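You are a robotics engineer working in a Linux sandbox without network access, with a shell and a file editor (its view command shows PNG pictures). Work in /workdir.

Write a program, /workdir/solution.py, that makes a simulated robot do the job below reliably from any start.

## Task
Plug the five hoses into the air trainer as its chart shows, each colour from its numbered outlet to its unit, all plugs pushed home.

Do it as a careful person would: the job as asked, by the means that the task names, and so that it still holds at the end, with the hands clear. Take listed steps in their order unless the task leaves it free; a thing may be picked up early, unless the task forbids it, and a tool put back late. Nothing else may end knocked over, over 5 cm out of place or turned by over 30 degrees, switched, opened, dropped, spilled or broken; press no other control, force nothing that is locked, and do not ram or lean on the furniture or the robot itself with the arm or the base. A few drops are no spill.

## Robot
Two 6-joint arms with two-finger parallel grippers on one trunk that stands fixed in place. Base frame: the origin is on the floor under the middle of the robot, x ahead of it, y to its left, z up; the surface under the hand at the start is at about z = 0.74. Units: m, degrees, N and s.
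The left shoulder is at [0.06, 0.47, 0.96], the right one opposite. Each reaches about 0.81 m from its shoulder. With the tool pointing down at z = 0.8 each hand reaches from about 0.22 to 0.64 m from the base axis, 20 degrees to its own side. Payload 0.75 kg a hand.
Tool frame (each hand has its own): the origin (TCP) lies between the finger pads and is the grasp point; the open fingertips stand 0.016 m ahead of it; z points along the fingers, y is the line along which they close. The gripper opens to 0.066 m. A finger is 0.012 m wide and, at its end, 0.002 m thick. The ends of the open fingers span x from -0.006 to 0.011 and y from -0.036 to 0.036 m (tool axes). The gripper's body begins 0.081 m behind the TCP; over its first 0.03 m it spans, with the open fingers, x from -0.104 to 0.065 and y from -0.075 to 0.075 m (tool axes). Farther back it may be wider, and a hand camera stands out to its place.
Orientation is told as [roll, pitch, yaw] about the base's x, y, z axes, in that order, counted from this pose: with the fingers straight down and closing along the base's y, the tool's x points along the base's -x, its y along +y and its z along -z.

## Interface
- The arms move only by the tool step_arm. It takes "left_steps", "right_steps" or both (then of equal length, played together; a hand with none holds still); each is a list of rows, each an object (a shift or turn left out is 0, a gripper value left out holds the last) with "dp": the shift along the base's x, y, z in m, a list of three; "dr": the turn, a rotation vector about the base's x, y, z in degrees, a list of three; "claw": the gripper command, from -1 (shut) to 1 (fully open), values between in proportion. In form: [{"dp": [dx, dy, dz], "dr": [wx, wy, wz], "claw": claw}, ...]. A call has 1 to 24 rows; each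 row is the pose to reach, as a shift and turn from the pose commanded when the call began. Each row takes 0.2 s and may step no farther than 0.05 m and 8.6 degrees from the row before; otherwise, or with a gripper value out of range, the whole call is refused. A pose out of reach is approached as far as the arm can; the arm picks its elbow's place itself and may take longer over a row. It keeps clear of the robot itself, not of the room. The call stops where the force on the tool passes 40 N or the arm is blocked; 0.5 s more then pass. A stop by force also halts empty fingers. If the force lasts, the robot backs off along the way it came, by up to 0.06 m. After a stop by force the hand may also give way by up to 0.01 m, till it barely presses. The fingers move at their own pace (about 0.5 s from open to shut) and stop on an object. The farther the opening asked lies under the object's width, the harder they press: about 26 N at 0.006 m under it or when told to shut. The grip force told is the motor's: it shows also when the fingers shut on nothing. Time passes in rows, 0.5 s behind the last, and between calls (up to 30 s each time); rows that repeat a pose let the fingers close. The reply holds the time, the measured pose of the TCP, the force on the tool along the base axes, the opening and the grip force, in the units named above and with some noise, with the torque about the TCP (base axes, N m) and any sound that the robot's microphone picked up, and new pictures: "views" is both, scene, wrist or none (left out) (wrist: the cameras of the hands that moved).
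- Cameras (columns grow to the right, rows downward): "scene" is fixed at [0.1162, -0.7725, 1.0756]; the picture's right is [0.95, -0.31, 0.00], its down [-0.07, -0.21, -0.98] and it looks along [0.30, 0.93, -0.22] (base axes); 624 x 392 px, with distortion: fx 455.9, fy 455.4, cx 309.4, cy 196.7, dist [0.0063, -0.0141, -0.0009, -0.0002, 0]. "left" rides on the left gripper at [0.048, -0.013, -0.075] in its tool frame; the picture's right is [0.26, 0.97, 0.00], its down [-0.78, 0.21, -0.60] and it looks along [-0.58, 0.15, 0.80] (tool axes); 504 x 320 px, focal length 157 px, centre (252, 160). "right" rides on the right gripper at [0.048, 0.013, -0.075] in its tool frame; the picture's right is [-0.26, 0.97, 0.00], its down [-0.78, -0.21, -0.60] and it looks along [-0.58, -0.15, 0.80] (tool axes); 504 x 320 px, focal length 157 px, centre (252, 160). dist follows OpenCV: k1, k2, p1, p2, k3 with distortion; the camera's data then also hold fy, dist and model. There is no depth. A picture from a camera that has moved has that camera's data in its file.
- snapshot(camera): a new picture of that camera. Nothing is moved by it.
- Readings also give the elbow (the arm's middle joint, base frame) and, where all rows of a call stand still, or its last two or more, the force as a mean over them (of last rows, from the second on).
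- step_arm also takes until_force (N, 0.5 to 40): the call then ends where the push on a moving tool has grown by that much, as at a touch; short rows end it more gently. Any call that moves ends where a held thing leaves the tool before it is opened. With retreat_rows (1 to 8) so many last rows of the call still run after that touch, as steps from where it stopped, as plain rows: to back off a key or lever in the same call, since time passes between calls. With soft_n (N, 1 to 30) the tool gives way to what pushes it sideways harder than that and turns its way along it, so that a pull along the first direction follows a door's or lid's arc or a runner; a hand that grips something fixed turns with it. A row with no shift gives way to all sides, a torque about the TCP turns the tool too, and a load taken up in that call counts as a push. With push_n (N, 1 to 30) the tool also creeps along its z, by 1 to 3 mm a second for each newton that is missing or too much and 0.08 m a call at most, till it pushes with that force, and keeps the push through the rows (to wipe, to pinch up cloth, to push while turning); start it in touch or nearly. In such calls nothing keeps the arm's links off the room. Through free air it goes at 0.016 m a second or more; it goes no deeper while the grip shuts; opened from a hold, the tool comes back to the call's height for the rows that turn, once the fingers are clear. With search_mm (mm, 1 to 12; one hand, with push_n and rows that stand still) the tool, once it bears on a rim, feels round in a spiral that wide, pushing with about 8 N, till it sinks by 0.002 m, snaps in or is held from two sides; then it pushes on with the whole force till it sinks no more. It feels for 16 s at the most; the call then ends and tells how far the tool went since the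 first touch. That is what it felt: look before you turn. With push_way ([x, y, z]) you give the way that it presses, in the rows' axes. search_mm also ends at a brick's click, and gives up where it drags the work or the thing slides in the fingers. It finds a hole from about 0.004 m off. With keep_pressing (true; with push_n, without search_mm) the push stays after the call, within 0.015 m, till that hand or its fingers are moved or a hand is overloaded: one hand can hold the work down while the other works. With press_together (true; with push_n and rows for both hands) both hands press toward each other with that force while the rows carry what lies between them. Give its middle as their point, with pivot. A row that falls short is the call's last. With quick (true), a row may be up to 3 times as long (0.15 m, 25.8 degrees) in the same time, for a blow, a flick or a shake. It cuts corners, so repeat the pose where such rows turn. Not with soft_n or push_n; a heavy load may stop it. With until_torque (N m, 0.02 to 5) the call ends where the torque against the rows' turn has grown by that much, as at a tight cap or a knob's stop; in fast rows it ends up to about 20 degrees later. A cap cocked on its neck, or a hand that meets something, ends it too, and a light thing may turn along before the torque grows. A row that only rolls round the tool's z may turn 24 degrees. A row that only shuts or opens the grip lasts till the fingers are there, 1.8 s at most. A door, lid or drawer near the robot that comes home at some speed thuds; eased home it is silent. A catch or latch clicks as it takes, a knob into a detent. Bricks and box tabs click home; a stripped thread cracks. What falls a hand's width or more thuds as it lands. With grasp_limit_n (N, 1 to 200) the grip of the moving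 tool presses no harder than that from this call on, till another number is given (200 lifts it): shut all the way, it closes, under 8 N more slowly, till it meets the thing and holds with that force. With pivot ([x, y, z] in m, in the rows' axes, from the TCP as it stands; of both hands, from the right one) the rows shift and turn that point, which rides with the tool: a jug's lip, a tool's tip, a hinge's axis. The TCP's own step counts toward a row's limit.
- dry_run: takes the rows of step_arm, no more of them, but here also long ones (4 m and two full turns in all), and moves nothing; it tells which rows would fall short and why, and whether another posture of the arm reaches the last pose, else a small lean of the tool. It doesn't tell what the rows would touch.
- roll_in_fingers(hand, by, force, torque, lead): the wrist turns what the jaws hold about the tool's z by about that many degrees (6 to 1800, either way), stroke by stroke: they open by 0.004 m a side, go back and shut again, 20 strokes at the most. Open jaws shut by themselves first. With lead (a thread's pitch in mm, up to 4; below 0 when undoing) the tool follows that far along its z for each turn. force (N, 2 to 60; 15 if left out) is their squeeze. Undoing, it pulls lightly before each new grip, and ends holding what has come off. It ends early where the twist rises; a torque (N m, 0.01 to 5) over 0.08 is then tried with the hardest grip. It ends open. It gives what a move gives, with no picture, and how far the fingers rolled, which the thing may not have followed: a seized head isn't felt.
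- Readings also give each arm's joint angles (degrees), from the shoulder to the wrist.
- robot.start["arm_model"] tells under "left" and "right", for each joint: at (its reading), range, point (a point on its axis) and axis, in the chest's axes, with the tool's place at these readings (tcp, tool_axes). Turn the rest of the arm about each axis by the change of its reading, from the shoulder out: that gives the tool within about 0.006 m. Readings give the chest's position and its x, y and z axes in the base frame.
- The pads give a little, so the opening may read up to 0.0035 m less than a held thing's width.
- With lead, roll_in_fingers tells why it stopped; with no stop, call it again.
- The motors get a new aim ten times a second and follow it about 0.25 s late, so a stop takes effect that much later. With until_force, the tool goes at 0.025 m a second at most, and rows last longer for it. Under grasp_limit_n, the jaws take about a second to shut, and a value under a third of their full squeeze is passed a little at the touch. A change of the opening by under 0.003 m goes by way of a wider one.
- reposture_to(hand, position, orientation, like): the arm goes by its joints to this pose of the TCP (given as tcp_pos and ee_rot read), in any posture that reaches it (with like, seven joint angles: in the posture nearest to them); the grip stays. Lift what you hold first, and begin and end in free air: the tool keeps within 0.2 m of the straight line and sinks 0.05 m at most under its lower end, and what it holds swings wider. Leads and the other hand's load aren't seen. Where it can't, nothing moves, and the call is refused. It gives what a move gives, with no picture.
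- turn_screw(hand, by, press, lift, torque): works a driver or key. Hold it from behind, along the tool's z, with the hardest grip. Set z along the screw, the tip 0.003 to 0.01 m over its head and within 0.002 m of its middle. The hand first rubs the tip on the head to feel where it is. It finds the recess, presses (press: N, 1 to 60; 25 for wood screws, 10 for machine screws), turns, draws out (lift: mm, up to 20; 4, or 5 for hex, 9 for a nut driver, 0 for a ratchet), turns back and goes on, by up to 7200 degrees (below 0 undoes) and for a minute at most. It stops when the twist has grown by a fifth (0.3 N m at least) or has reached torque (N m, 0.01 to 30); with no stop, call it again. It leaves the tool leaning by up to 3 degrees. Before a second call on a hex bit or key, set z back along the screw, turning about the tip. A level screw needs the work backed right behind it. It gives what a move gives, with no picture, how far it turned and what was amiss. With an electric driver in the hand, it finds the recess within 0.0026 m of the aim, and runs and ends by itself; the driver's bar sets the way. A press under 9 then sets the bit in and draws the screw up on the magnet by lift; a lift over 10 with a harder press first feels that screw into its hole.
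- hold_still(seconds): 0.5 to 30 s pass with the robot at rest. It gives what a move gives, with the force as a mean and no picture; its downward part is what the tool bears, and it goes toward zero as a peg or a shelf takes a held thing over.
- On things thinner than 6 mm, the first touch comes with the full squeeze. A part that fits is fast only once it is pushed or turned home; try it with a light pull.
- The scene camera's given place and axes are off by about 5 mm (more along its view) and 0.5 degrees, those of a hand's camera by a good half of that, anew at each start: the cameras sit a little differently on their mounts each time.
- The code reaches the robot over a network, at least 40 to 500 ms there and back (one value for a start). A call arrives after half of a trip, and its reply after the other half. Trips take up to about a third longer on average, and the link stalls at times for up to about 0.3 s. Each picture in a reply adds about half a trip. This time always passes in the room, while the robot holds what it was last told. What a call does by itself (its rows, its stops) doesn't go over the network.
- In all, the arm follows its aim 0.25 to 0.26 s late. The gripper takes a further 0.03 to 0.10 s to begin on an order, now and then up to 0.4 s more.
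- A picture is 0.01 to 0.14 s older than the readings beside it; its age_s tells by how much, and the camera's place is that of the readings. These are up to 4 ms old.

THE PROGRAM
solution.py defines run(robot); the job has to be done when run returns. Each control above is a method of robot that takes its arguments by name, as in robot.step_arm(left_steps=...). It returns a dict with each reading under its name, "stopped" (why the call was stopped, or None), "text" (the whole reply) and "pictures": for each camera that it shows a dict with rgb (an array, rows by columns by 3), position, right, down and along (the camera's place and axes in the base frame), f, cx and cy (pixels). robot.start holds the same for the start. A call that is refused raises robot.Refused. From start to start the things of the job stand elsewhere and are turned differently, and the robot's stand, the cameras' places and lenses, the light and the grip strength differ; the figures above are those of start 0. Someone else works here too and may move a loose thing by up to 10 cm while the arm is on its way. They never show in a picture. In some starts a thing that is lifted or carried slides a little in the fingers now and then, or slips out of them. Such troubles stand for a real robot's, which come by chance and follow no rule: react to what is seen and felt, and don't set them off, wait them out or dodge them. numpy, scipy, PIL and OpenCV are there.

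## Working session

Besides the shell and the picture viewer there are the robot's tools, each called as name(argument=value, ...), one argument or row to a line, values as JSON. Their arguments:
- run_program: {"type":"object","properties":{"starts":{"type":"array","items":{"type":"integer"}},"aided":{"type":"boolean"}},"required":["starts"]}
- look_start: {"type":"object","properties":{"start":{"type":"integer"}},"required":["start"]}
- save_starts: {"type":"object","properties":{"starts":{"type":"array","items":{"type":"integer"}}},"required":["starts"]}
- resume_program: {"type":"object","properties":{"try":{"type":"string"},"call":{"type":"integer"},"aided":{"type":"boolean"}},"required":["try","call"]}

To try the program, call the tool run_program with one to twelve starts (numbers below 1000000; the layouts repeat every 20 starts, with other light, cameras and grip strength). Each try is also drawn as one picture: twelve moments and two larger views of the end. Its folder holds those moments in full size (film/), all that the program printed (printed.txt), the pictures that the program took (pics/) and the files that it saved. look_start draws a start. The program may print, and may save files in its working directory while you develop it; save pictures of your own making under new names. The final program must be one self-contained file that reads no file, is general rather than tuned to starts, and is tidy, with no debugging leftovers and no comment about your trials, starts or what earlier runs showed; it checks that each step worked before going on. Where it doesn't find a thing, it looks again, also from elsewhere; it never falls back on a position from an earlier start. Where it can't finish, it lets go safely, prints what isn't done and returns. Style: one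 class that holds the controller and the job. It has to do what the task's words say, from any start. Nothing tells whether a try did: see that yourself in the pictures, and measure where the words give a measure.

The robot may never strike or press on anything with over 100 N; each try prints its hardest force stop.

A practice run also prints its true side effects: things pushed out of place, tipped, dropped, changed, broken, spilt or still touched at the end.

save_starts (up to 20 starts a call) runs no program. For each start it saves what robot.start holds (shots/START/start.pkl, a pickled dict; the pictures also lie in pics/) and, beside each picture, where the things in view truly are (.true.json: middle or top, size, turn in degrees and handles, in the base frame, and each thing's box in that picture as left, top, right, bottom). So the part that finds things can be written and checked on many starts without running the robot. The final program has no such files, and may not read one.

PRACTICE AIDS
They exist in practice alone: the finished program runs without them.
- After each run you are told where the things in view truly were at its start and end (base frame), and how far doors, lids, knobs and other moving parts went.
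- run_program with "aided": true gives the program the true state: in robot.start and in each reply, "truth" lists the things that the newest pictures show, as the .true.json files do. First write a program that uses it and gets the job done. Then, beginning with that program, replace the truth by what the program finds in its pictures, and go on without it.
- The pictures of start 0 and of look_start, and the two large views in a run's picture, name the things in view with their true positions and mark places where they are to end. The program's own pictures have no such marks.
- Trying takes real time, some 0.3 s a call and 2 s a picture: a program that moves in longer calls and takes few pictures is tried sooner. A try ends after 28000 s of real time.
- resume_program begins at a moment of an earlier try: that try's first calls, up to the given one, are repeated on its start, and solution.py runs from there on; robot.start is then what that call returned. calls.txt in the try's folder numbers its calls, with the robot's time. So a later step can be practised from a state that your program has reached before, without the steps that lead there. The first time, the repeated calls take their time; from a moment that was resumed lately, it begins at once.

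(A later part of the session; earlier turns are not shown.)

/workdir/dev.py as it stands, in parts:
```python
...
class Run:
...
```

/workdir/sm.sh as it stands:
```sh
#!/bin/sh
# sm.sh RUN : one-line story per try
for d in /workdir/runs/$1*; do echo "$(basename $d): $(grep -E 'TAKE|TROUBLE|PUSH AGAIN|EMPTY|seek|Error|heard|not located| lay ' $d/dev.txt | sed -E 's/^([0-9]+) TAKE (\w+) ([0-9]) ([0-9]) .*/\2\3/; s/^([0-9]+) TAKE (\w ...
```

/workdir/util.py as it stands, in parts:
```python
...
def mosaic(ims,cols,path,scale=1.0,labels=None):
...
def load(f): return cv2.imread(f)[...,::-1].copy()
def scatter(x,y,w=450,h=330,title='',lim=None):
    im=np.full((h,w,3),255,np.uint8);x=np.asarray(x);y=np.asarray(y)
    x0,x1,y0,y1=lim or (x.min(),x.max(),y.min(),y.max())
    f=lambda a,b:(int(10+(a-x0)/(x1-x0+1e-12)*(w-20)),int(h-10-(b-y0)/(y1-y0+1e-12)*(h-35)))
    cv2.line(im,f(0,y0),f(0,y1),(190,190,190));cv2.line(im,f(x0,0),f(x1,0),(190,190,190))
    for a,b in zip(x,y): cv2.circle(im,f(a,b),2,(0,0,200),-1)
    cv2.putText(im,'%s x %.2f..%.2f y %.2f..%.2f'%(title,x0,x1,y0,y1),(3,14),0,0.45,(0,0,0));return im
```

run_program(
  starts=[2,5,6,7,9,12,13,14],
  aided=true,
)

```text
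start 2: the program ran to its end; ended at 1439 s after 796 calls; force stops 0; side effects: none; picture: runs/019_start2/film.png
truly, at the start (base frame, m): green trainer hose middle [0.342, 0.085, 0.746]; green hose plug middle [0.403, 0.179, 0.748], turned -68.0 degrees; green hose plug middle [0.418, 0.136, 0.747], turned -65.0 degrees; yellow trainer hose middle [0.319, -0.156, 0.744]; yellow hose plug middle [0.399, -0.075, 0.747], turned -74.0 degrees; yellow hose plug middle [0.414, -0.127, 0.747], turned -74.0 degrees; red trainer hose middle [0.324, 0.194, 0.744]; red hose plug middle [0.374, 0.295, 0.747], turned -62.0 degrees; red hose plug middle [0.4, 0.248, 0.747], turned -62.0 degrees; blue trainer hose middle [0.341, 0.029, 0.746]; blue hose plug middle [0.454, 0.039, 0.747], turned -118.0 degrees; blue hose plug middle [0.426, -0.006, 0.747], turned -118.0 degrees; black trainer hose middle [0.294, -0.296, 0.744]; black hose plug middle [0.342, -0.194, 0.747], turned -61.0 degrees; black hose plug middle [0.369, -0.241, 0.747], turned -61.0 degrees; caddy end piece middle [0.435, 0.413, 0.83], turned -90.0 degrees
truly, at the end (base frame, m): green trainer hose middle [0.421, 0.127, 0.793]; green hose plug middle [0.49, 0.02, 0.788], turned 87.0 degrees; green hose plug middle [0.489, 0.248, 0.788], turned -84.0 degrees; yellow trainer hose middle [0.395, -0.119, 0.781]; yellow hose plug middle [0.49, -0.017, 0.788], turned -89.0 degrees; yellow hose plug middle [0.49, -0.204, 0.788], turned -92.0 degrees; red trainer hose middle [0.407, 0.07, 0.791]; red hose plug middle [0.49, 0.176, 0.788], turned -93.0 degrees; red hose plug middle [0.49, -0.052, 0.788], turned -93.0 degrees; blue trainer hose middle [0.406, 0.029, 0.792]; blue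 hose plug middle [0.49, 0.101, 0.788], turned -93.0 degrees; blue hose plug middle [0.49, -0.088, 0.788], turned -93.0 degrees; black trainer hose middle [0.394, -0.221, 0.783]; black hose plug middle [0.49, -0.125, 0.788], turned -90.0 degrees; black hose plug middle [0.49, -0.284, 0.788], turned -92.0 degrees; caddy end piece middle [0.435, 0.413, 0.83], turned -90.0 degrees
All ten plugs are home.
plugged 10 troubles 1 real 1885 cpu 159

start 5: the program ran to its end; ended at 1066 s after 627 calls; force stops 0; side effects: none; picture: runs/019_start5/film.png
truly, at the start (base frame, m): green trainer hose middle [0.333, 0.184, 0.744]; green hose plug middle [0.438, 0.226, 0.747], turned -103.0 degrees; green hose plug middle [0.425, 0.173, 0.747], turned -103.0 degrees; yellow trainer hose middle [0.333, -0.051, 0.744]; yellow hose plug middle [0.44, -0.013, 0.747], turned -106.0 degrees; yellow hose plug middle [0.425, -0.065, 0.747], turned -106.0 degrees; red trainer hose middle [0.296, 0.273, 0.744]; red hose plug middle [0.396, 0.326, 0.747], turned -97.0 degrees; red hose plug middle [0.389, 0.272, 0.747], turned -97.0 degrees; blue trainer hose middle [0.312, 0.024, 0.744]; blue hose plug middle [0.39, 0.106, 0.747], turned -79.0 degrees; blue hose plug middle [0.4, 0.052, 0.747], turned -79.0 degrees; black trainer hose middle [0.352, -0.274, 0.744]; black hose plug middle [0.396, -0.17, 0.747], turned -58.0 degrees; black hose plug middle [0.425, -0.216, 0.747], turned -58.0 degrees; caddy end piece middle [0.435, 0.463, 0.83], turned -90.0 degrees
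truly, at the end (base frame, m): green trainer hose middle [0.404, 0.177, 0.782]; green hose plug middle [0.49, 0.299, 0.788], turned -88.0 degrees; green hose plug middle [0.49, 0.07, 0.788], turned -92.0 degrees; yellow trainer hose middle [0.398, -0.074, 0.773]; yellow hose plug middle [0.49, 0.033, 0.788], turned -88.0 degrees; yellow hose plug middle [0.49, -0.155, 0.788], turned -91.0 degrees; red trainer hose middle [0.403, 0.103, 0.788]; red hose plug middle [0.49, 0.225, 0.788], turned -89.0 degrees; red hose plug middle [0.49, -0.002, 0.788], turned -92.0 degrees; blue trainer hose middle [0.397, 0.044, 0.777]; blue hose plug middle [0.49, 0.15, 0.788], turned -89.0 degrees; blue hose plug middle [0.49, -0.038, 0.788], turned -92.0 degrees; black trainer hose middle [0.395, -0.17, 0.77]; black hose plug middle [0.49, -0.075, 0.788], turned -90.0 degrees; black hose plug middle [0.49, -0.234, 0.788], turned -92.0 degrees; caddy end piece middle [0.435, 0.463, 0.83], turned -90.0 degrees
All ten plugs are home.
plugged 10 troubles 0 real 1333 cpu 116

start 6: the program ran to its end; ended at 1372 s after 710 calls; force stops 0; side effects: none; picture: runs/019_start6/film.png
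truly, at the start (base frame, m): green trainer hose middle [0.336, 0.017, 0.744]; green hose plug middle [0.404, 0.107, 0.747], turned -72.0 degrees; green hose plug middle [0.421, 0.056, 0.747], turned -72.0 degrees; yellow trainer hose middle [0.296, -0.172, 0.746]; yellow hose plug middle [0.394, -0.113, 0.748], turned -94.0 degrees; yellow hose plug middle [0.39, -0.175, 0.747], turned -98.0 degrees; red trainer hose middle [0.276, 0.186, 0.744]; red hose plug middle [0.365, 0.256, 0.747], turned -87.0 degrees; red hose plug middle [0.367, 0.202, 0.747], turned -87.0 degrees; blue trainer hose middle [0.347, -0.079, 0.744]; blue hose plug middle [0.425, 0.003, 0.747], turned -79.0 degrees; blue hose plug middle [0.435, -0.051, 0.747], turned -79.0 degrees; black trainer hose middle [0.364, -0.319, 0.744]; black hose plug middle [0.456, -0.254, 0.747], turned -90.0 degrees; black hose plug middle [0.456, -0.308, 0.747], turned -90.0 degrees; caddy end piece middle [0.435, 0.363, 0.83], turned -90.0 degrees
truly, at the end (base frame, m): green trainer hose middle [0.404, 0.077, 0.782]; green hose plug middle [0.49, 0.199, 0.788], turned -88.0 degrees; green hose plug middle [0.49, -0.031, 0.788], turned -91.0 degrees; yellow trainer hose middle [0.397, -0.175, 0.78]; yellow hose plug middle [0.49, -0.067, 0.788], turned -90.0 degrees; yellow hose plug middle [0.49, -0.255, 0.788], turned -91.0 degrees; red trainer hose middle [0.404, 0.003, 0.79]; red hose plug middle [0.49, 0.125, 0.788], turned -89.0 degrees; red hose plug middle [0.49, -0.102, 0.788], turned -92.0 degrees; blue trainer hose middle [0.399, -0.056, 0.772]; blue hose plug middle [0.49, 0.05, 0.788], turned -89.0 degrees; blue hose plug middle [0.49, -0.139, 0.788], turned -91.0 degrees; black trainer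 hose middle [0.397, -0.27, 0.767]; black hose plug middle [0.49, -0.175, 0.788], turned -90.0 degrees; black hose plug middle [0.49, -0.335, 0.788], turned -91.0 degrees; caddy end piece middle [0.435, 0.363, 0.83], turned -90.0 degrees
All ten plugs are home.
plugged 10 troubles 0 real 1708 cpu 128

start 7: the program ran to its end; ended at 1382 s after 731 calls; force stops 2, the hardest at 40 N; side effects: none; picture: runs/019_start7/film.png
truly, at the start (base frame, m): green trainer hose middle [0.285, 0.094, 0.744]; green hose plug middle [0.397, 0.102, 0.747], turned -121.0 degrees; green hose plug middle [0.369, 0.056, 0.747], turned -121.0 degrees; yellow trainer hose middle [0.26, -0.161, 0.744]; yellow hose plug middle [0.367, -0.127, 0.747], turned -108.0 degrees; yellow hose plug middle [0.351, -0.178, 0.747], turned -107.0 degrees; red trainer hose middle [0.334, 0.181, 0.744]; red hose plug middle [0.439, 0.224, 0.747], turned -103.0 degrees; red hose plug middle [0.427, 0.171, 0.747], turned -103.0 degrees; blue trainer hose middle [0.329, -0.058, 0.744]; blue hose plug middle [0.439, -0.031, 0.747], turned -111.0 degrees; blue hose plug middle [0.419, -0.081, 0.747], turned -111.0 degrees; black trainer hose middle [0.339, -0.328, 0.744]; black hose plug middle [0.434, -0.267, 0.747], turned -93.0 degrees; black hose plug middle [0.431, -0.321, 0.747], turned -93.0 degrees; caddy end piece middle [0.435, 0.363, 0.83], turned -90.0 degrees
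truly, at the end (base frame, m): green trainer hose middle [0.404, 0.078, 0.786]; green hose plug middle [0.49, 0.2, 0.788], turned -89.0 degrees; green hose plug middle [0.49, -0.031, 0.788], turned -91.0 degrees; yellow trainer hose middle [0.397, -0.175, 0.777]; yellow hose plug middle [0.49, -0.067, 0.788], turned -90.0 degrees; yellow hose plug middle [0.49, -0.255, 0.788], turned -91.0 degrees; red trainer hose middle [0.402, 0.002, 0.788]; red hose plug middle [0.49, 0.124, 0.788], turned -89.0 degrees; red hose plug middle [0.49, -0.102, 0.788], turned -93.0 degrees; blue trainer hose middle [0.403, -0.054, 0.766]; blue hose plug middle [0.49, 0.049, 0.788], turned -88.0 degrees; blue hose plug middle [0.49, -0.138, 0.788], turned -92.0 degrees; black trainer hose middle [0.397, -0.27, 0.767]; black hose plug middle [0.49, -0.175, 0.788], turned -89.0 degrees; black hose plug middle [0.49, -0.335, 0.788], turned -90.0 degrees; caddy end piece middle [0.435, 0.363, 0.83], turned -90.0 degrees
All ten plugs are home.
plugged 10 troubles 1 real 1807 cpu 137

start 9: the program ran to its end; ended at 1283 s after 596 calls; force stops 2, the hardest at 43 N; side effects: none; picture: runs/019_start9/film.png
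truly, at the start (base frame, m): green trainer hose middle [0.328, 0.135, 0.744]; green hose plug middle [0.429, 0.186, 0.747], turned -98.0 degrees; green hose plug middle [0.421, 0.133, 0.747], turned -99.0 degrees; yellow trainer hose middle [0.332, -0.087, 0.744]; yellow hose plug middle [0.433, -0.036, 0.747], turned -87.0 degrees; yellow hose plug middle [0.435, -0.09, 0.747], turned -87.0 degrees; red trainer hose middle [0.341, 0.266, 0.744]; red hose plug middle [0.401, 0.361, 0.747], turned -68.0 degrees; red hose plug middle [0.422, 0.311, 0.747], turned -68.0 degrees; blue trainer hose middle [0.252, 0.014, 0.744]; blue hose plug middle [0.345, 0.077, 0.747], turned -90.0 degrees; blue hose plug middle [0.344, 0.025, 0.747], turned -90.0 degrees; black trainer hose middle [0.248, -0.192, 0.744]; black hose plug middle [0.35, -0.143, 0.747], turned -100.0 degrees; black hose plug middle [0.341, -0.196, 0.747], turned -100.0 degrees; caddy end piece middle [0.435, 0.463, 0.83], turned -90.0 degrees
truly, at the end (base frame, m): green trainer hose middle [0.405, 0.178, 0.773]; green hose plug middle [0.49, 0.07, 0.788], turned -93.0 degrees; yellow trainer hose middle [0.395, -0.067, 0.773]; yellow hose plug middle [0.49, 0.033, 0.788], turned -89.0 degrees; yellow hose plug middle [0.49, -0.154, 0.788], turned -92.0 degrees; red trainer hose middle [0.403, 0.102, 0.781]; red hose plug middle [0.49, -0.003, 0.788], turned -91.0 degrees; blue trainer hose middle [0.398, 0.044, 0.773]; blue hose plug middle [0.49, 0.15, 0.788], turned -89.0 degrees; blue hose plug middle [0.49, -0.038, 0.788], turned -92.0 degrees; black trainer hose middle [0.394, -0.17, 0.777]; black hose plug middle [0.49, -0.235, 0.788], turned -91.0 degrees; caddy end piece middle [0.435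, 0.463, 0.83], turned -90.0 degrees; caddy knob middle [0.295, 0.475, 0.751], turned -90.0 degrees; caddy end piece middle [0.435, 0.527, 0.83], turned -90.0 degrees; caddy knob middle [0.295, 0.54, 0.751], turned -90.0 degrees
All ten plugs are home.
plugged 10 troubles 1 real 1495 cpu 116

start 12: the program ran to its end; ended at 1169 s after 629 calls; force stops 0; side effects: none; picture: runs/019_start12/film.png
truly, at the start (base frame, m): green trainer hose middle [0.3, 0.153, 0.744]; green hose plug middle [0.384, 0.228, 0.747], turned -83.0 degrees; green hose plug middle [0.39, 0.175, 0.747], turned -83.0 degrees; yellow trainer hose middle [0.265, -0.058, 0.744]; yellow hose plug middle [0.365, -0.005, 0.747], turned -97.0 degrees; yellow hose plug middle [0.358, -0.058, 0.747], turned -97.0 degrees; red trainer hose middle [0.323, 0.275, 0.744]; red hose plug middle [0.423, 0.329, 0.747], turned -97.0 degrees; red hose plug middle [0.416, 0.275, 0.747], turned -97.0 degrees; blue trainer hose middle [0.323, 0.049, 0.744]; blue hose plug middle [0.421, 0.106, 0.747], turned -95.0 degrees; blue hose plug middle [0.416, 0.052, 0.747], turned -95.0 degrees; black trainer hose middle [0.35, -0.258, 0.744]; black hose plug middle [0.418, -0.167, 0.747], turned -72.0 degrees; black hose plug middle [0.434, -0.219, 0.747], turned -72.0 degrees; caddy end piece middle [0.435, 0.463, 0.83], turned -90.0 degrees
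truly, at the end (base frame, m): green trainer hose middle [0.404, 0.177, 0.781]; green hose plug middle [0.49, 0.299, 0.788], turned -89.0 degrees; green hose plug middle [0.49, 0.069, 0.788], turned -91.0 degrees; yellow trainer hose middle [0.398, -0.072, 0.772]; yellow hose plug middle [0.49, 0.033, 0.788], turned -89.0 degrees; yellow hose plug middle [0.49, -0.154, 0.788], turned -92.0 degrees; red trainer hose middle [0.403, 0.103, 0.786]; red hose plug middle [0.49, 0.225, 0.788], turned -88.0 degrees; red hose plug middle [0.49, -0.002, 0.788], turned -92.0 degrees; blue trainer hose middle [0.397, 0.043, 0.776]; blue hose plug middle [0.49, 0.15, 0.788], turned -89.0 degrees; blue hose plug middle [0.49, -0.038, 0.788], turned -92.0 degrees; black trainer hose middle [0.395, -0.17, 0.77]; black hose plug middle [0.49, -0.075, 0.788], turned -89.0 degrees; black hose plug middle [0.49, -0.235, 0.788], turned -92.0 degrees; caddy end piece middle [0.435, 0.463, 0.83], turned -90.0 degrees
All ten plugs are home.
plugged 10 troubles 0 real 1404 cpu 124

start 13: the program ran to its end; ended at 1220 s after 634 calls; force stops 0; side effects: none; picture: runs/019_start13/film.png
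truly, at the start (base frame, m): green trainer hose middle [0.343, 0.104, 0.744]; green hose plug middle [0.417, 0.189, 0.747], turned -77.0 degrees; green hose plug middle [0.43, 0.137, 0.747], turned -77.0 degrees; yellow trainer hose middle [0.347, -0.116, 0.747]; yellow hose plug middle [0.385, -0.006, 0.748], turned -54.0 degrees; yellow hose plug middle [0.431, -0.069, 0.748], turned -67.0 degrees; red trainer hose middle [0.365, 0.267, 0.744]; red hose plug middle [0.436, 0.355, 0.747], turned -75.0 degrees; red hose plug middle [0.451, 0.303, 0.747], turned -75.0 degrees; blue trainer hose middle [0.348, -0.003, 0.746]; blue hose plug middle [0.421, 0.086, 0.747], turned -73.0 degrees; blue hose plug middle [0.434, 0.03, 0.748], turned -75.0 degrees; black trainer hose middle [0.293, -0.225, 0.745]; black hose plug middle [0.399, -0.197, 0.748], turned -111.0 degrees; black hose plug middle [0.385, -0.235, 0.747], turned -104.0 degrees
truly, at the end (base frame, m): green trainer hose middle [0.409, 0.177, 0.766]; green hose plug middle [0.49, 0.3, 0.787], turned -89.0 degrees; green hose plug middle [0.49, 0.07, 0.788], turned -93.0 degrees; yellow trainer hose middle [0.397, -0.073, 0.776]; yellow hose plug middle [0.49, 0.033, 0.788], turned -89.0 degrees; yellow hose plug middle [0.49, -0.154, 0.788], turned -92.0 degrees; red trainer hose middle [0.403, 0.102, 0.781]; red hose plug middle [0.49, 0.224, 0.788], turned -89.0 degrees; red hose plug middle [0.49, -0.003, 0.788], turned -91.0 degrees; blue trainer hose middle [0.399, 0.045, 0.771]; blue hose plug middle [0.49, 0.15, 0.788], turned -89.0 degrees; blue hose plug middle [0.49, -0.038, 0.788], turned -92.0 degrees; black trainer hose middle [0.395, -0.169, 0.771]; black hose plug middle [0.49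, -0.075, 0.788], turned -89.0 degrees; black hose plug middle [0.489, -0.234, 0.788], turned -92.0 degrees; caddy end piece middle [0.435, 0.463, 0.83], turned -90.0 degrees
All ten plugs are home.
plugged 10 troubles 1 real 1499 cpu 126

start 14: the program ran to its end; ended at 1065 s after 622 calls; force stops 1, the hardest at 40 N; side effects: none; picture: runs/019_start14/film.png
truly, at the start (base frame, m): green trainer hose middle [0.343, 0.122, 0.746]; green hose plug middle [0.418, 0.208, 0.748], turned -74.0 degrees; green hose plug middle [0.426, 0.159, 0.747], turned -74.0 degrees; yellow trainer hose middle [0.288, -0.071, 0.744]; yellow hose plug middle [0.381, -0.006, 0.747], turned -90.0 degrees; yellow hose plug middle [0.381, -0.06, 0.747], turned -90.0 degrees; red trainer hose middle [0.325, 0.294, 0.744]; red hose plug middle [0.437, 0.308, 0.747], turned -118.0 degrees; red hose plug middle [0.412, 0.26, 0.747], turned -118.0 degrees; blue trainer hose middle [0.308, 0.041, 0.747]; blue hose plug middle [0.418, 0.065, 0.747], turned -111.0 degrees; blue hose plug middle [0.397, 0.024, 0.747], turned -108.0 degrees; black trainer hose middle [0.374, -0.2, 0.744]; black hose plug middle [0.427, -0.1, 0.747], turned -63.0 degrees; black hose plug middle [0.451, -0.148, 0.747], turned -63.0 degrees; caddy end piece middle [0.435, 0.463, 0.83], turned -90.0 degrees
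truly, at the end (base frame, m): green trainer hose middle [0.459, 0.201, 0.797]; green hose plug middle [0.49, 0.07, 0.788], turned 87.0 degrees; green hose plug middle [0.49, 0.3, 0.788], turned 89.0 degrees; yellow trainer hose middle [0.398, -0.075, 0.773]; yellow hose plug middle [0.49, 0.033, 0.788], turned -89.0 degrees; yellow hose plug middle [0.49, -0.154, 0.788], turned -92.0 degrees; red trainer hose middle [0.441, 0.097, 0.813]; red hose plug middle [0.49, 0.224, 0.788], turned -88.0 degrees; red hose plug middle [0.49, -0.003, 0.788], turned -91.0 degrees; blue trainer hose middle [0.415, 0.053, 0.782]; blue hose plug middle [0.489, 0.15, 0.788], turned -89.0 degrees; blue hose plug middle [0.49, -0.038, 0.788], turned -92.0 degrees; black trainer hose middle [0.397, -0.171, 0.767]; black hose plug middle [0.49, -0.075, 0.788], turned -89.0 degrees; black hose plug middle [0.49, -0.235, 0.788], turned -91.0 degrees; caddy end piece middle [0.435, 0.463, 0.83], turned -90.0 degrees
All ten plugs are home.
plugged 10 troubles 0 real 1546 cpu 111
```

```bash
cd /workdir; sh sm.sh 019 | cut -c1-900
```

```text
019_start12: black7;black9;yellow8;212 seek yellow [-0.14 -0.03  0.  ];212:yellow4-tug;250 seek yellow [-0.11 -0.03  0.  ];yellow4;blue6;blue2;green3;green0;482 PUSH AGAIN 0 0.0127;red5;red1;
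019_start13: black7;black9;green0;green3;blue6;blue2;367 seek yellow [-0.1  -0.03  0.  ];374 seek yellow [-0.06 -0.1   0.  ];yellow4;yellow8;435 TROUBLE the fingers have no room at the yellow plug;yellow8;red5;red1;593 PUSH AGAIN 0 0.0123;
019_start14: black9;black7;142 PUSH AGAIN 7 0.0128;yellow8;yellow4;blue6;blue2;red5;red1;432 not located;green3;482 not located;green0;535 not located;572 not located;574 PUSH AGAIN 0 0.0128;
019_start2: blue6;blue2;red5;red1;233 not located;green3;280 not located;green0;349 TROUBLE the fingers stand 0.0130 m apart, so they have no firm hold of a plug;375 seek green [-0.08  0.12  0.  ];382 seek yellow [-0.12 -0.02  0.  ];yellow8;444 seek green [-0.17 -0.21  0.  ];451 seek yellow [-0.13 -0.04  0.  ];451:yellow4-tug;488 seek green [-0.08  0.09  0.  ];yellow4;545 seek green [-0.09  0.13  0.  ];green0;black7;lay;664 seat 7 black EMPTY 0.03;black9;black7;774 not located;
019_start5: black7;black9;yellow8;yellow4;blue6;blue2;green3;green0;lay;green0;477 not located;red5;red1;584 not located;601 PUSH AGAIN 7 0.0130;
019_start6: black7;black9;blue6;blue2;265 seek yellow [-0.2   0.02  0.  ];yellow8;324 seek yellow [-0.13 -0.05  0.  ];324:yellow4-tug;363 seek yellow [-0.16 -0.05  0.  ];yellow4;439 PUSH AGAIN 4 0.0105;green0;green3;red5;red1;
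019_start7: black7;black9;blue2;blue6;247 PUSH AGAIN 6 0.0092;yellow8;yellow4;red5;red1;506 seek green [-0.2  -0.09  0.  ];green3;568 seek green [-0.05  0.15  0.  ];green0;583 TROUBLE the left hand was stopped: stopped in row 4 (left hand): the force on the tool passed its limit at 40 N (the readings are from after the stop); the commanded pose is now the measured one;611 seek green [-0.07  0.17  0.  ];611:green0-tug;650 seek green [-0.13  0.16  0.  ];green0;696 PUSH AGAIN 3 0.0126;
019_start9: green3;green0;blue6;blue2;yellow8;yellow4;red5;365 TROUBLE the left hand was stopped: stopped in row 2 (left hand): the force on the tool passed its limit at 40 N (the readings are from after the stop); the commanded pose is now the measured one;black7;black9;red5;red1;
```

```bash
cd /workdir; cp -r src src_v3; cat > stops.py <<'E'
from dev import *
np.set_printoptions(precision=1)
for d in sorted(glob.glob('runs/'+sys.argv[1]+'*')):
    r=Run(d[5:]);o=list(r.views.values())[-1]['origin']
    for i,(n,k,out) in enumerate(r.log):
        if out.get('stopped'):
            h='left' if 'left_steps' in k else 'right'
            print(d[5:],i,out['stopped'][:75],len(k[h+'_steps']),(o+out[h+'_tcp_pos'])*1000,out[h+'_ft_force'],out[h+'_width'])
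E
python stops.py 019; cat > dv.sh <<'E'
#!/bin/sh
# dv.sh RUN from to
awk -v a=$2 -v b=$3 '$1>=a && $1<=b' /workdir/runs/$1/dev.txt | grep -v doubt | cut -c1-${4:-150}
E
sh dv.sh 019_start9 345 366; sh dv.sh 019_start7 568 584; sh dv.sh 019_start7 222 248; sh dv.sh 019_start14 484 535
```

```text
019_start14 62 stopped in row 2 (right hand): the force on the tool passed its limit at 40 2 [ -64.2 -134.5   22.5] [-3.0, -2.8, 5.7] 0.019
019_start2 205 stopped in row 4 (left hand): the arm was blocked; the commanded pose is no 5 [-13.2  11.9  60.8] [-0.5, 0.6, 1.8] 0.0136
019_start2 206 stopped in row 11 (left hand): the arm was blocked; the commanded pose is n 11 [-13.   11.7  60.6] [-1.9, 3.1, 0.6] 0.0136
019_start6 605 stopped in row 4 (left hand): the arm was blocked; the commanded pose is no 4 [-19.3   7.9  56.7] [-0.3, 0.7, 0.3] 0.0133
019_start6 606 stopped in row 11 (left hand): the arm was blocked; the commanded pose is n 11 [-18.8   8.   56.7] [-1.2, 4.4, -1.5] 0.0133
019_start7 219 stopped in row 1 (right hand): the force on the tool passed its limit at 40 2 [-51.2  30.4  18.2] [-0.8, -2.4, 0.8] 0.0135
019_start7 422 stopped in row 4 (left hand): the arm was blocked; the commanded pose is no 4 [-22.    7.5  55.1] [-2.0, 2.4, 2.6] 0.0135
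019_start7 423 stopped in row 11 (left hand): the arm was blocked; the commanded pose is n 11 [-21.9   7.2  55.2] [-2.5, 0.9, 4.2] 0.0135
019_start7 583 stopped in row 4 (left hand): the force on the tool passed its limit at 40  6 [-88.6 157.1  45.9] [-1.8, 3.2, 1.1] 0.0046
019_start9 365 stopped in row 2 (left hand): the force on the tool passed its limit at 40  2 [-77.  339.2  21.9] [0.3, 1.0, 0.1] 0.0179
019_start9 447 stopped in row 1 (right hand): the force on the tool passed its limit at 43 2 [ -54.5 -191.4   20.3] [-0.9, -0.1, 0.9] 0.0138
357 survey {3: 'green', 0: 'green', 6: 'blue', 2: 'blue', 8: 'yellow', 4: 'yellow'} 4
357   red 5 (-79.1 313.6 9.0 h24 p4) score 0.83 drawback 0.0 left t26 o0.030 s5 cost 0.4
357 TAKE red 5 5 left
360 again (-79.0 314.6 8.8 h22 p1) 0.89
360 refined (-79.7 313.3 7.3 h23 p0) true(-79.8 313.2 7.0 h22 p0)
360   grip 33 0.03 5 cost 0.4 [-86.71 311.99  18.91]
365 TROUBLE the left hand was stopped: stopped in row 2 (left hand): the force on the tool passed its limit at 40 N (the readings are from after the s
568 seek green [-0.05  0.15  0.  ]
568   green 0 (-45.4 147.0 8.0 h10 p-3) score 0.32 drawback -10.0 left t40 o0.030 s0 cost 11.1
568   tug green right at [-153.35   46.36   47.15] by [ 38.27 -92.39   0.  ] cost 12.4
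568 TAKE green 0 0 left
571 again (-45.7 147.0 8.5 h9 p-5) 0.35
571 refined (-48.2 147.2 7.0 h12 p-2) true(-48.0 147.6 8.1 h15 p0)
571   grip 40 0.03 0 cost 10.9 [-56.13 145.44  18.6 ]
577   at [-0.8  -3.28  5.3 ] [-7.3  3.8  8.8]
579   at [ 0.48 -2.8   3.88] [-4.3 -2.4 15.3]
580   closed 0.0146
583 TROUBLE the left hand was stopped: stopped in row 4 (left hand): the force on the tool passed its limit at 40 N (the readings are from after the s
226 hold 0.0144 (-37.4 -35.4 48.9 h0 p0) (-37.1 -35.4 48.7 h0 p6) true(-36.0 -36.0 47.8 h-2 p8)
229   aimed 0 [-1.69  0.11  0.36] [-2.8 -2.3  0.3]
230     push 1 [  0.54 -35.79  47.51] [-4.45 -2.02  1.13] 0.0144 False 
231     push 3 [  1.04 -35.93  48.3 ] [-3.64 -0.72 -0.26] 0.0144 False 
232     push 5 [  2.85 -35.9   48.04] [-5.16 -0.76  0.28] 0.0143 False 
233     push 7 [  6.53 -35.95  48.46] [-6.71 -1.07 -0.11] 0.0143 False 
234     push 9 [  8.43 -35.88  47.67] [-10.85  -2.4    1.13] 0.0144 False 
235     push 11 [ 11.25 -36.23  48.52] [-10.72  -1.38   0.19] 0.0144 False 
236     push 13 [ 16.82 -36.04  50.22] [-11.54  -0.67   0.05] 0.0144 False 
237     push 15 [ 23.4  -36.3   50.84] [-11.2    0.78   0.06] 0.0144 False 
238     push 17 [ 24.03 -36.68  51.4 ] [-8.75  5.08 -3.02] 0.0143 False 
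239     push 19 [ 24.12 -36.56  51.39] [-8.77  6.16 -1.33] 0.0143 False 
240     push 21 [ 24.22 -36.49  51.39] [-10.41   6.14  -0.79] 0.0143 False 
241     push 23 [ 24.28 -36.64  51.52] [-13.81   6.93  -3.21] 0.0143 False 
247 seat 6 blue 0.72 (-16.7 -34.8 48.0 h-1 p0) true(-16.0 -35.0 48.0 h-3 p1)
247 PUSH AGAIN 6 0.00927329813979872
487   at [-0.11 -1.31  0.12] [ 1.9 -1.1  6.3]
487   at [-0.11 -1.31  0.12] [ 1.9 -1.1  6.3]
488   closed 0.0134
496 hold 0.0136 (-36.8 72.6 47.9 h0 p0) (-35.9 72.4 47.2 h0 p-3) true(-37.0 73.0 48.1 h179 p-2)
501   aimed 0 [-2.05  0.39 -0.58] [-2.8  1.   1. ]
502     push 1 [ 2.13 72.6  46.68] [-4.41  3.63  1.52] 0.0136 False 
503     push 3 [ 4.53 71.98 46.96] [-7.36  4.05  1.88] 0.0136 False 
504     push 5 [ 7.03 71.99 46.95] [-8.71  4.04  2.27] 0.0136 False 
505     push 7 [ 8.88 71.68 47.23] [-12.     5.09   3.23] 0.0136 False 
506     push 9 [10.12 71.75 46.91] [-16.38   7.42   4.36] 0.0136 False 
507     push 11 [11.   71.62 46.97] [-19.18   7.74   4.16] 0.0134 False 
508     push 13 [11.89 71.42 47.04] [-19.04   5.93   1.26] 0.0136 False 
509     push 15 [13.85 71.56 47.24] [-17.47   4.29  -1.  ] 0.0134 True 
516 seat 3 green 0.60 (-12.9 71.7 48.0 h1 p0) true(-12.0 72.0 48.0 h181 p1)
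532 survey {9: 'black', 7: 'black', 8: 'yellow', 4: 'yellow', 6: 'blue', 2: 'blue', 5: 'red', 1: 'red', 3: 'green'} 1
532   green 0 (-159.4 82.1 11.6 h-120 p-23) score 0.70 drawback -10.0 left t33 o0.030 s0 cost 9.0
532   tug green left at [-159.42   75.83   17.67] by [28.28 28.28  0.  ] cost 11.3
532 TAKE green 0 0 left
535 not located
535 again (-159.8 80.5 11.4 h-124 p-22) 0.55
535 refined (-158.8 82.8 10.4 h-122 p-20) true(-160.0 82.6 10.7 h51 p-18)
535   grip 33 0.03 0 cost 9.1 [-157.69   87.63   20.86]
```

```bash
cd /workdir; python pl2.py 019 14:60:15 14:350:15 14:440:15 14:490:15 2:60:15 2:240:15
```

```text
14:60:15 7.7s 0.1s ('black', 9, 'right', 'cost 0.4', 9, '(-49 -146 11 h24)')
14:350:15 4.8s 0.1s ('blue', 2, 'left', 'cost 0.2', 2, '(-81 72 8 h30)')
14:440:15 3.8s 0.1s ('red', 1, 'left', 'cost 2.0', 1, '(-176 141 11 h74)')
14:490:15 3.1s 0.3s ('green', 3, 'left', 'cost 0.3', 3, '(-204 161 9 h151)')
2:60:15 8.9s 0.1s ('blue', 6, 'right', 'cost 0.1', 6, '(-75 47 8 h-28)')
2:240:15 8.1s 0.1s ('red', 1, 'left', 'cost 0.2', 1, '(-180 165 11 h73)')
```

View /workdir/tmp/m.png

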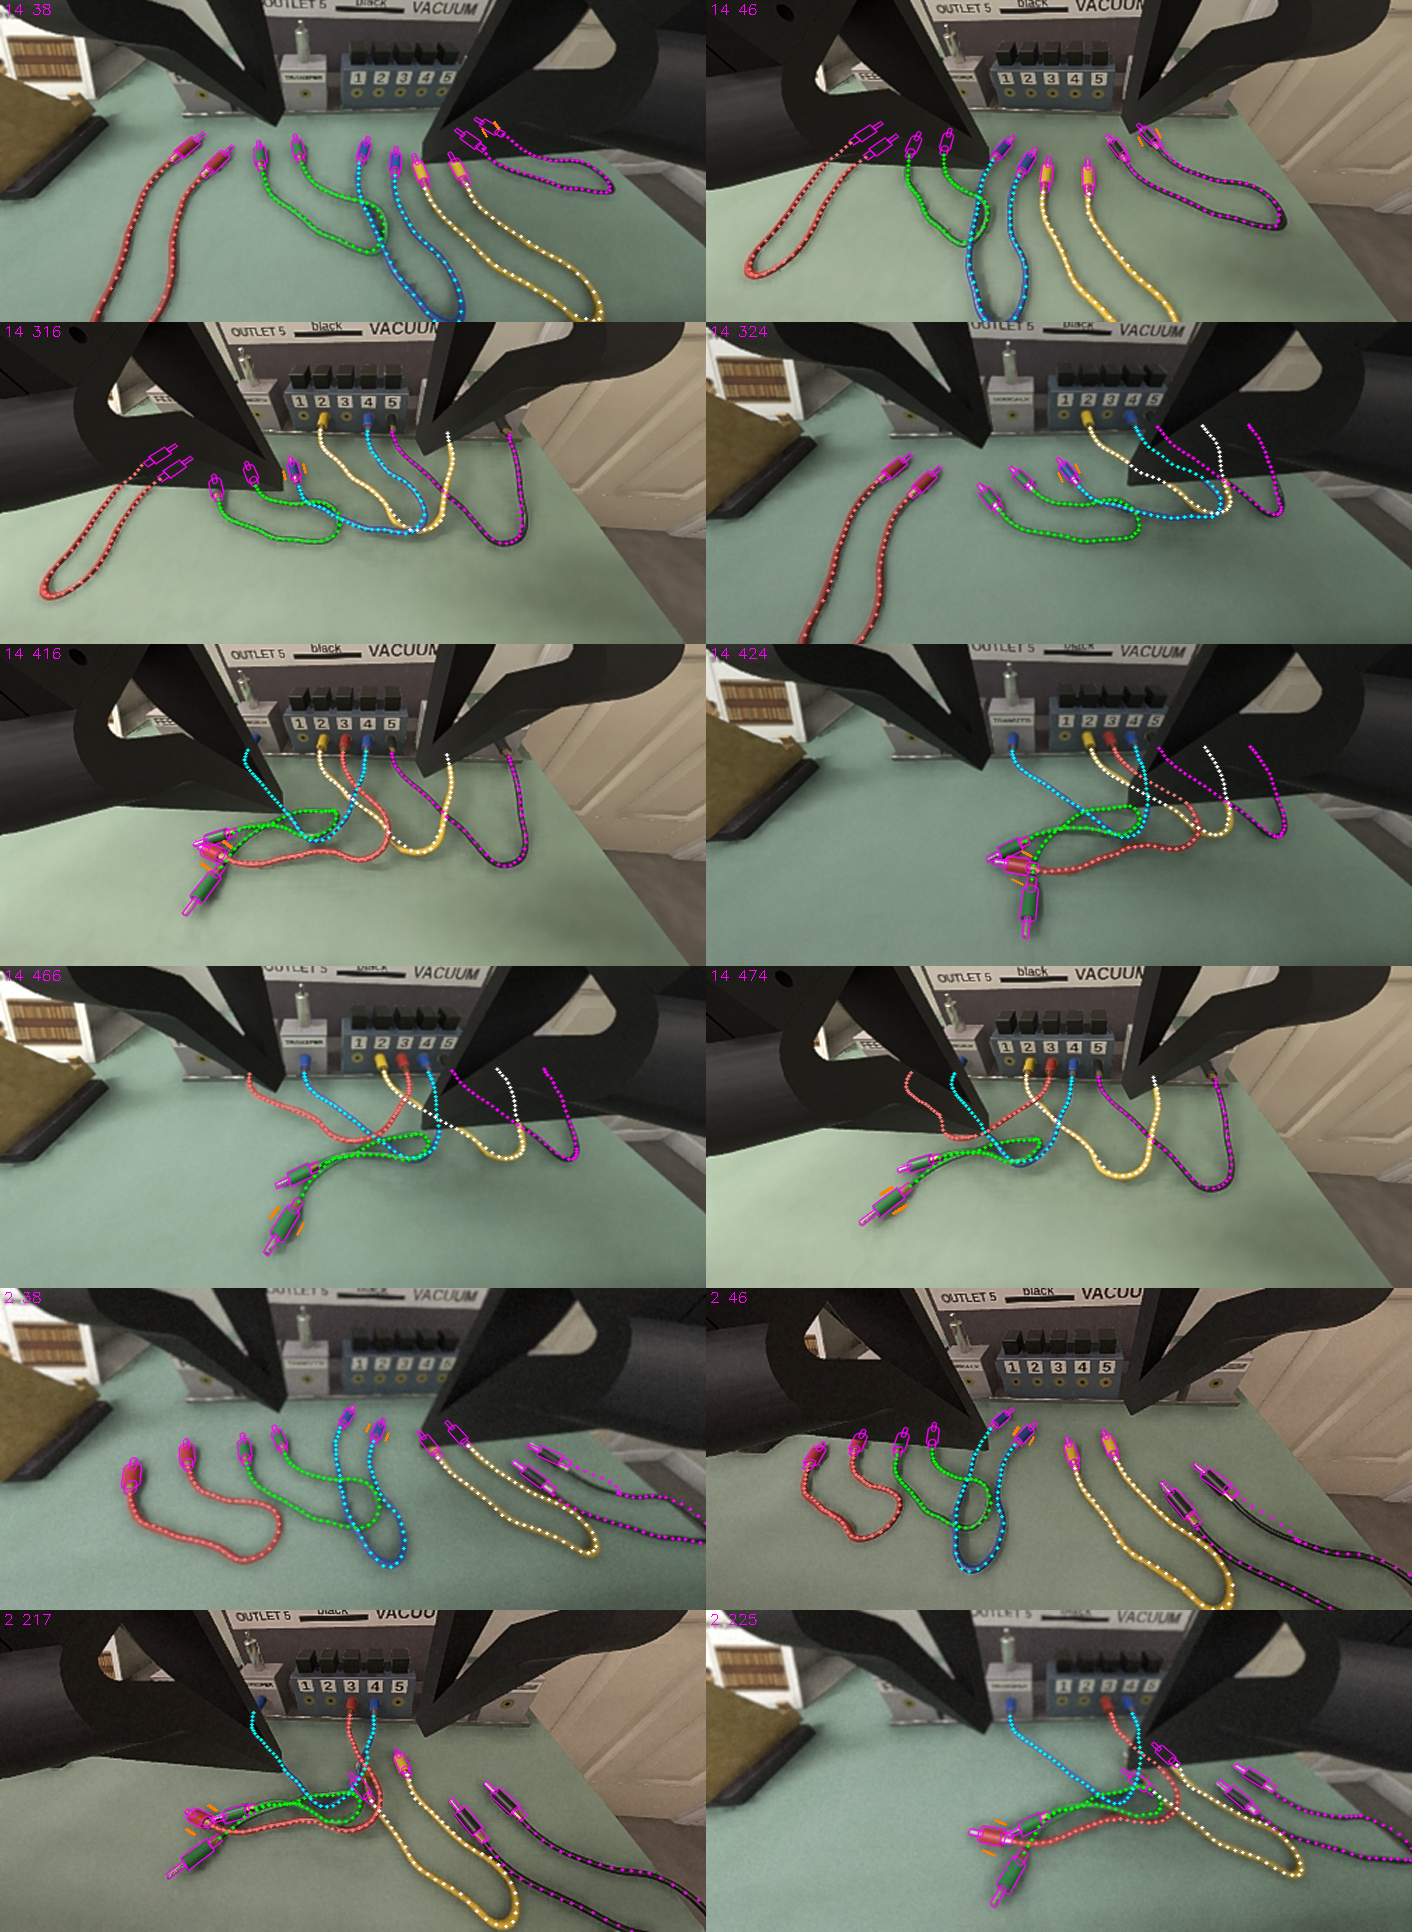

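```bash
cd /workdir; cat > gs2.py <<'E'
from pl2 import *
import re
rows=[]
for d in sorted(glob.glob('runs/'+sys.argv[1]+'*')):
    r=Run(d[5:]);L=open(d+'/dev.txt').read().split('\n')
    for j,l in enumerate(L):
        if ' closed ' in l:
            i=int(l.split()[0]);n,k,out=r.log[i];h='left' if 'left_steps' in k else 'right'
            if k.get('grasp_limit_n',200)<100: continue
            R=Rot.from_euler('xyz',r.log[i-1][2][h+'_ee_rot'],degrees=True).as_matrix()@H.TOOL_DOWN
            vi=max(x for x in r.views if x<i);R0=Rot.from_euler('xyz',r.log[vi-1][2][h+'_ee_rot'],degrees=True).as_matrix()@H.TOOL_DOWN;R=R@R0.T@r.views[vi]['tool'][:3,:3]
            f=lambda s:[float(x) for x in re.findall(r'-?\d+\.\d*',s)]
            a,b=f(L[j-2]),f(L[j-1]);hold=[x for x in L[j+1:j+3] if ' hold ' in x]
            e=np.array(f(hold[0]))[1:].reshape(-1,3) if hold else np.zeros((3,3))
            if len(e)<3:e=np.zeros((3,3))
            rows.append([int(d.split('start')[1]),i,np.degrees(np.arcsin(-R[2,0])),np.degrees(np.arcsin(R[2,1])),a[2],a[5],b[0],b[1],b[2],b[5],out[h+'_width']*1000,bool(out['stopped']),*(e[2]-e[0])[[0,2]],*(e[2]-e[1])[[0,2]]])
A=np.array(rows);np.set_printoptions(precision=1);print('start call tilt lean z1 F1 x y z F open stop prior(x z) fit(x z)');print(np.percentile(A,[5,25,50,75,95],axis=0));print(A[(A[:,11]>0)|(abs(A[:,10]-13.55)>.3)|(abs(A[:,15])>1.5)])
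mosaic([scatter(A[:,4],A[:,5],title='z,F'),scatter(A[:,8],A[:,10],title='z,open')],2,'tmp/m.png')
E
python gs2.py 019; python - <<'E'
import pickle
log=pickle.load(open('/workdir/runs/019_start9/log.pkl','rb'))[0]
for i in (364,365,446,447): 
    k=log[i][1];h='left' if 'left_steps' in k else 'right';o=log[i][2];print(i,[([round(x*1000,1) for x in r['dp']],r.get('claw')) for r in k[h+'_steps']][-2:],o[h+'_tcp_pos'],o[h+'_ee_rot'],o[h+'_ft_force'],o[h+'_width'],o['t'])
E
```

```text
start call tilt lean z1 F1 x y z F open stop prior(x z) fit(x z)
[[  2.   60.   20.4 -15.7  -0.7   0.9  -1.7  -2.   -0.7   0.8  13.3   0.   -0.3  -1.3  -1.4  -1. ]
 [  5.  165.8  25.3  -7.5  -0.1   1.6  -0.9  -0.6  -0.2   1.7  13.5   0.    0.1  -0.4  -0.3  -0.3]
 [  7.  318.   30.2  -0.    0.5   2.8  -0.4   0.2   0.4   3.7  13.6   0.    0.6  -0.    0.1   0. ]
 [ 12.  486.5  32.5   7.8   1.4   7.1   0.3   0.8   1.    8.5  13.7   0.    1.3   0.3   0.6   0.3]
 [ 14.  605.7  34.3  16.2   2.1  16.6   1.3   1.7   2.   19.8  13.8   0.    2.2   0.9   2.2   0.9]]
[[ 12.  530.   25.1   7.6   0.4   3.7   0.9  -1.4   0.4   3.7  13.5   0.    1.1  -2.1   1.6  -1.6]
 [  2.  349.   20.1 -15.8   1.6   3.5   1.1   1.3  -0.7   4.1  13.    0.    0.    0.    0.    0. ]
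 [  6.  644.   30.8 -16.    2.    1.6  -1.7  -0.7   2.    4.7  13.3   0.    5.9  -1.1   4.7  -1.9]
 [  7.  219.   24.5  15.9   1.7  12.1  -0.7   0.7   1.6  19.4  13.5   1.    1.4  -1.1   1.1  -0.9]
 [  7.  580.   39.6  -0.5   5.3   8.8   0.5  -2.8   3.9  15.3  14.6   0.    0.    0.    0.    0. ]
 [  9.  447.   30.3  15.6   1.7  20.2  -2.9   2.4   1.8  29.2  13.8   1.    1.1  -1.5   1.2  -0.8]]
364 [([8.7, 1.8, -12.2], None), ([8.7, 1.8, -12.2], None)] [0.4221, 0.3356, 0.7624] [-8.1, -33.4, 33.6] [-9.6, 2.0, 11.0] 0.0307 794.6
365 [([1.5, 1.1, -1.7], -0.4545454545454546), ([1.5, 1.1, -1.7], -0.4545454545454546)] [0.423, 0.3362, 0.7619] [-7.9, -33.6, 33.3] [0.3, 1.0, 0.1] 0.0179 796.2
446 [([2.3, -1.9, -1.9], None), ([2.3, -1.9, -1.9], None)] [0.4432, -0.1955, 0.761] [19.7, -30.6, -61.4] [-23.7, -10.5, 29.2] 0.0208 974.2
447 [([0.0, 0.0, 0.0], -1.0), ([0.0, 0.0, 0.0], -1.0)] [0.4455, -0.1944, 0.7603] [19.9, -30.4, -61.2] [-0.9, -0.1, 0.9] 0.0138 975.5
```

```bash
cd /workdir; cat > calls.py <<'E'
import pickle,sys,numpy as np
log=pickle.load(open('/workdir/runs/%s/log.pkl'%sys.argv[1],'rb'))[0]
for i in range(int(sys.argv[2]),int(sys.argv[3])+1):
    k=log[i][1];o=log[i][2]
    if log[i][0]!='step_arm': print(i,log[i][0]);continue
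    h='left' if 'left_steps' in k else 'right';r=k[h+'_steps'][-1]
    print(i,len(k[h+'_steps']),np.round(np.array(r['dp'])*1000,1),np.round(r['dr'],1),o[h+'_tcp_pos'],o[h+'_joint angles'],o[h+'_ft_force'],o[h+'_width'],(o['stopped'] or '')[28:55])
E
python calls.py 019_start6 599 608; sh dv.sh 019_start6 595 612; python calls.py 019_start7 419 425;  python - <<'E'
import pickle
log=pickle.load(open('/workdir/runs/019_start6/log.pkl','rb'))[0]
print(log[605][2]['text'][:600]);print(log[0][2]['arm_model']['left']['range'])
E
```

```text
599 4 [9.2 6.2 1. ] [-0.  -0.2  0.8] [0.4707, -0.095, 0.7968] [60.2, 63.9, 0.0, 44.9, -36.9, 38.9, 91.0] [-6.5, 3.1, -1.1] 0.0133 
600 4 [11.2  7.4  1. ] [-0.  -0.2  0.9] [0.4724, -0.0949, 0.7967] [60.0, 64.2, 0.0, 44.3, -36.5, 39.1, 90.6] [-8.7, 4.9, -1.4] 0.0133 
601 4 [10.   6.5  1. ] [-0.  -0.2  0.8] [0.4746, -0.0949, 0.7966] [59.8, 64.3, 0.0, 44.2, -36.4, 38.8, 90.4] [-5.1, -2.1, -1.9] 0.0133 
602 4 [11.1  7.5  1. ] [-0.  -0.2  0.9] [0.4759, -0.095, 0.7968] [59.7, 64.8, 0.0, 42.9, -35.4, 39.6, 89.1] [-11.0, 4.1, 0.1] 0.0133 
603 4 [10.1  7.4  1.3] [-0.  -0.3  0.9] [0.477, -0.0951, 0.7964] [59.7, 65.1, 0.0, 42.6, -35.8, 39.6, 89.6] [-13.5, 3.0, 0.6] 0.0133 
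604 5 [10.9  9.   0.7] [ 0.  -0.   0.9] [0.4786, -0.095, 0.7967] [59.5, 65.2, 0.0, 42.3, -35.4, 39.6, 89.0] [-11.4, -3.6, -3.2] 0.0133 
605 4 [9.2 7.1 1. ] [ 0.  -0.2  0.8] [0.4807, -0.0951, 0.7967] [59.3, 65.3, 0.0, 42.1, -35.4, 39.1, 88.6] [-0.3, 0.7, 0.3] 0.0133 : the arm was blocked; the 
606 11 [82.1 68.8 -2. ] [ 0.7 -1.   8.1] [0.4812, -0.095, 0.7967] [59.2, 65.4, 0.0, 42.1, -35.3, 39.1, 88.4] [-1.2, 4.4, -1.5] 0.0133 ): the arm was blocked; the
607 4 [9.5 6.7 1. ] [-0.  -0.2  0.9] [0.4816, -0.0948, 0.7965] [59.1, 65.4, 0.0, 42.0, -34.7, 39.1, 87.8] [-4.9, 6.5, 1.7] 0.0133 
608 2 [0. 0. 0.] [0. 0. 0.] [0.4814, -0.0948, 0.7967] [59.2, 65.4, 0.0, 41.9, -34.7, 39.2, 87.7] [0.0, 0.5, -0.9] 0.0234 
596   aimed -24 [-1.61 -0.38 -0.22] [-3.4  5.4  1.1]
597     push 1 [ 1.7   0.15 47.94] [-3.77  6.45  1.24] 0.0133 False 
598     push 3 [ 2.15 -0.18 47.93] [-4.22  3.3   0.89] 0.0133 False 
599     push 5 [ 3.57 -0.28 48.21] [-6.14  3.52 -0.51] 0.0133 False 
600     push 7 [ 5.27 -0.1  47.99] [-8.06  4.47 -0.16] 0.0133 False 
601     push 9 [ 7.47 -0.2  48.01] [-5.71 -2.36 -1.99] 0.0133 False 
602     push 11 [ 8.79 -0.24 48.05] [-11.26   3.89  -0.82] 0.0133 False 
603     push 13 [ 9.92 -0.27 47.78] [-13.48   3.27   0.13] 0.0133 False 
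604     push 15 [11.51 -0.21 48.02] [-11.27  -2.61  -2.59] 0.0133 False 
605     push 17 [13.61 -0.47 48.16] [-14.07  -0.47  -2.13] 0.0133 True stopped in row 4 (left hand): the arm was blocked; the commanded pose is now th
419 4 [10.6  8.1  3. ] [-0.  -0.2  0.9] [0.473, -0.095, 0.7951] [60.9, 64.0, 0.0, 46.9, -45.6, 37.2, 98.2] [-10.9, 2.0, -0.7] 0.0135 
420 4 [ 9.7  6.4 -0.9] [-0.1 -0.1  0.9] [0.4747, -0.0952, 0.7951] [60.8, 64.3, 0.0, 46.3, -45.1, 37.2, 97.8] [-16.4, 5.5, 2.4] 0.0135 
421 4 [10.4  8.3  6.6] [-0.  -0.4  0.9] [0.4758, -0.0949, 0.7952] [60.6, 64.4, 0.0, 46.1, -44.9, 37.2, 97.2] [-12.7, 0.9, -1.3] 0.0135 
422 4 [ 9.9  7.6 -4.4] [ 0.1 -0.   1. ] [0.478, -0.0955, 0.7951] [60.5, 64.8, 0.0, 45.3, -44.8, 37.4, 97.1] [-2.0, 2.4, 2.6] 0.0135 : the arm was blocked; the 
423 11 [81.8 68.6 -2.3] [ 0.8 -0.8  8.2] [0.4781, -0.0958, 0.7952] [60.5, 65.0, 0.0, 44.8, -44.3, 37.8, 96.8] [-2.5, 0.9, 4.2] 0.0135 ): the arm was blocked; the
424 4 [9.5 6.7 1. ] [ 0.  -0.1  0.9] [0.4781, -0.0958, 0.7952] [60.5, 65.0, 0.0, 44.8, -44.4, 37.7, 97.0] [-4.2, -0.8, 2.4] 0.0135 
425 2 [0. 0. 0.] [0. 0. 0.] [0.4776, -0.0959, 0.7952] [60.5, 65.0, 0.0, 44.8, -44.2, 37.8, 97.0] [-0.7, 1.5, -0.4] 0.0224 
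t: 1187.0
left_tcp_pos: [0.4807, -0.0951, 0.7967]
left_ee_rot: [-29.0, -34.2, 17.4]
left_ft_force: [-0.3, 0.7, 0.3]
left_mean force: [-14.07, -0.47, -2.13]
left_ft_torque: [0.02, -0.03, 0.01]
left_width: 0.0133
left_grip_force: 33.0
left_joint angles: [59.3, 65.3, 0.0, 42.1, -35.4, 39.1, 88.6]
left_elbow: [0.2121, 0.2139, 1.0308]
right_tcp_pos: [0.3518, -0.3412, 0.9699]
right_ee_rot: [0.9, 0.9, 19.2]
right_ft_force: [-0.3, -0.3, 0.0]
right_mean force: [-0.01, -0.27, 0.43]
right_ft_torque: [0.0, -0.01, -0.03]
right_width: 0.0661
right_grip_force: 0.1
right_joint angles: [23.2, -4.3, 0.0, 112.5,
[[-175.0, 175.0], [-104.0, 70.0], [0.0, 0.0], [2.0, 178.0], [-175.0, 175.0], [-105.0, 126.0], [-175.0, 175.0]]
```

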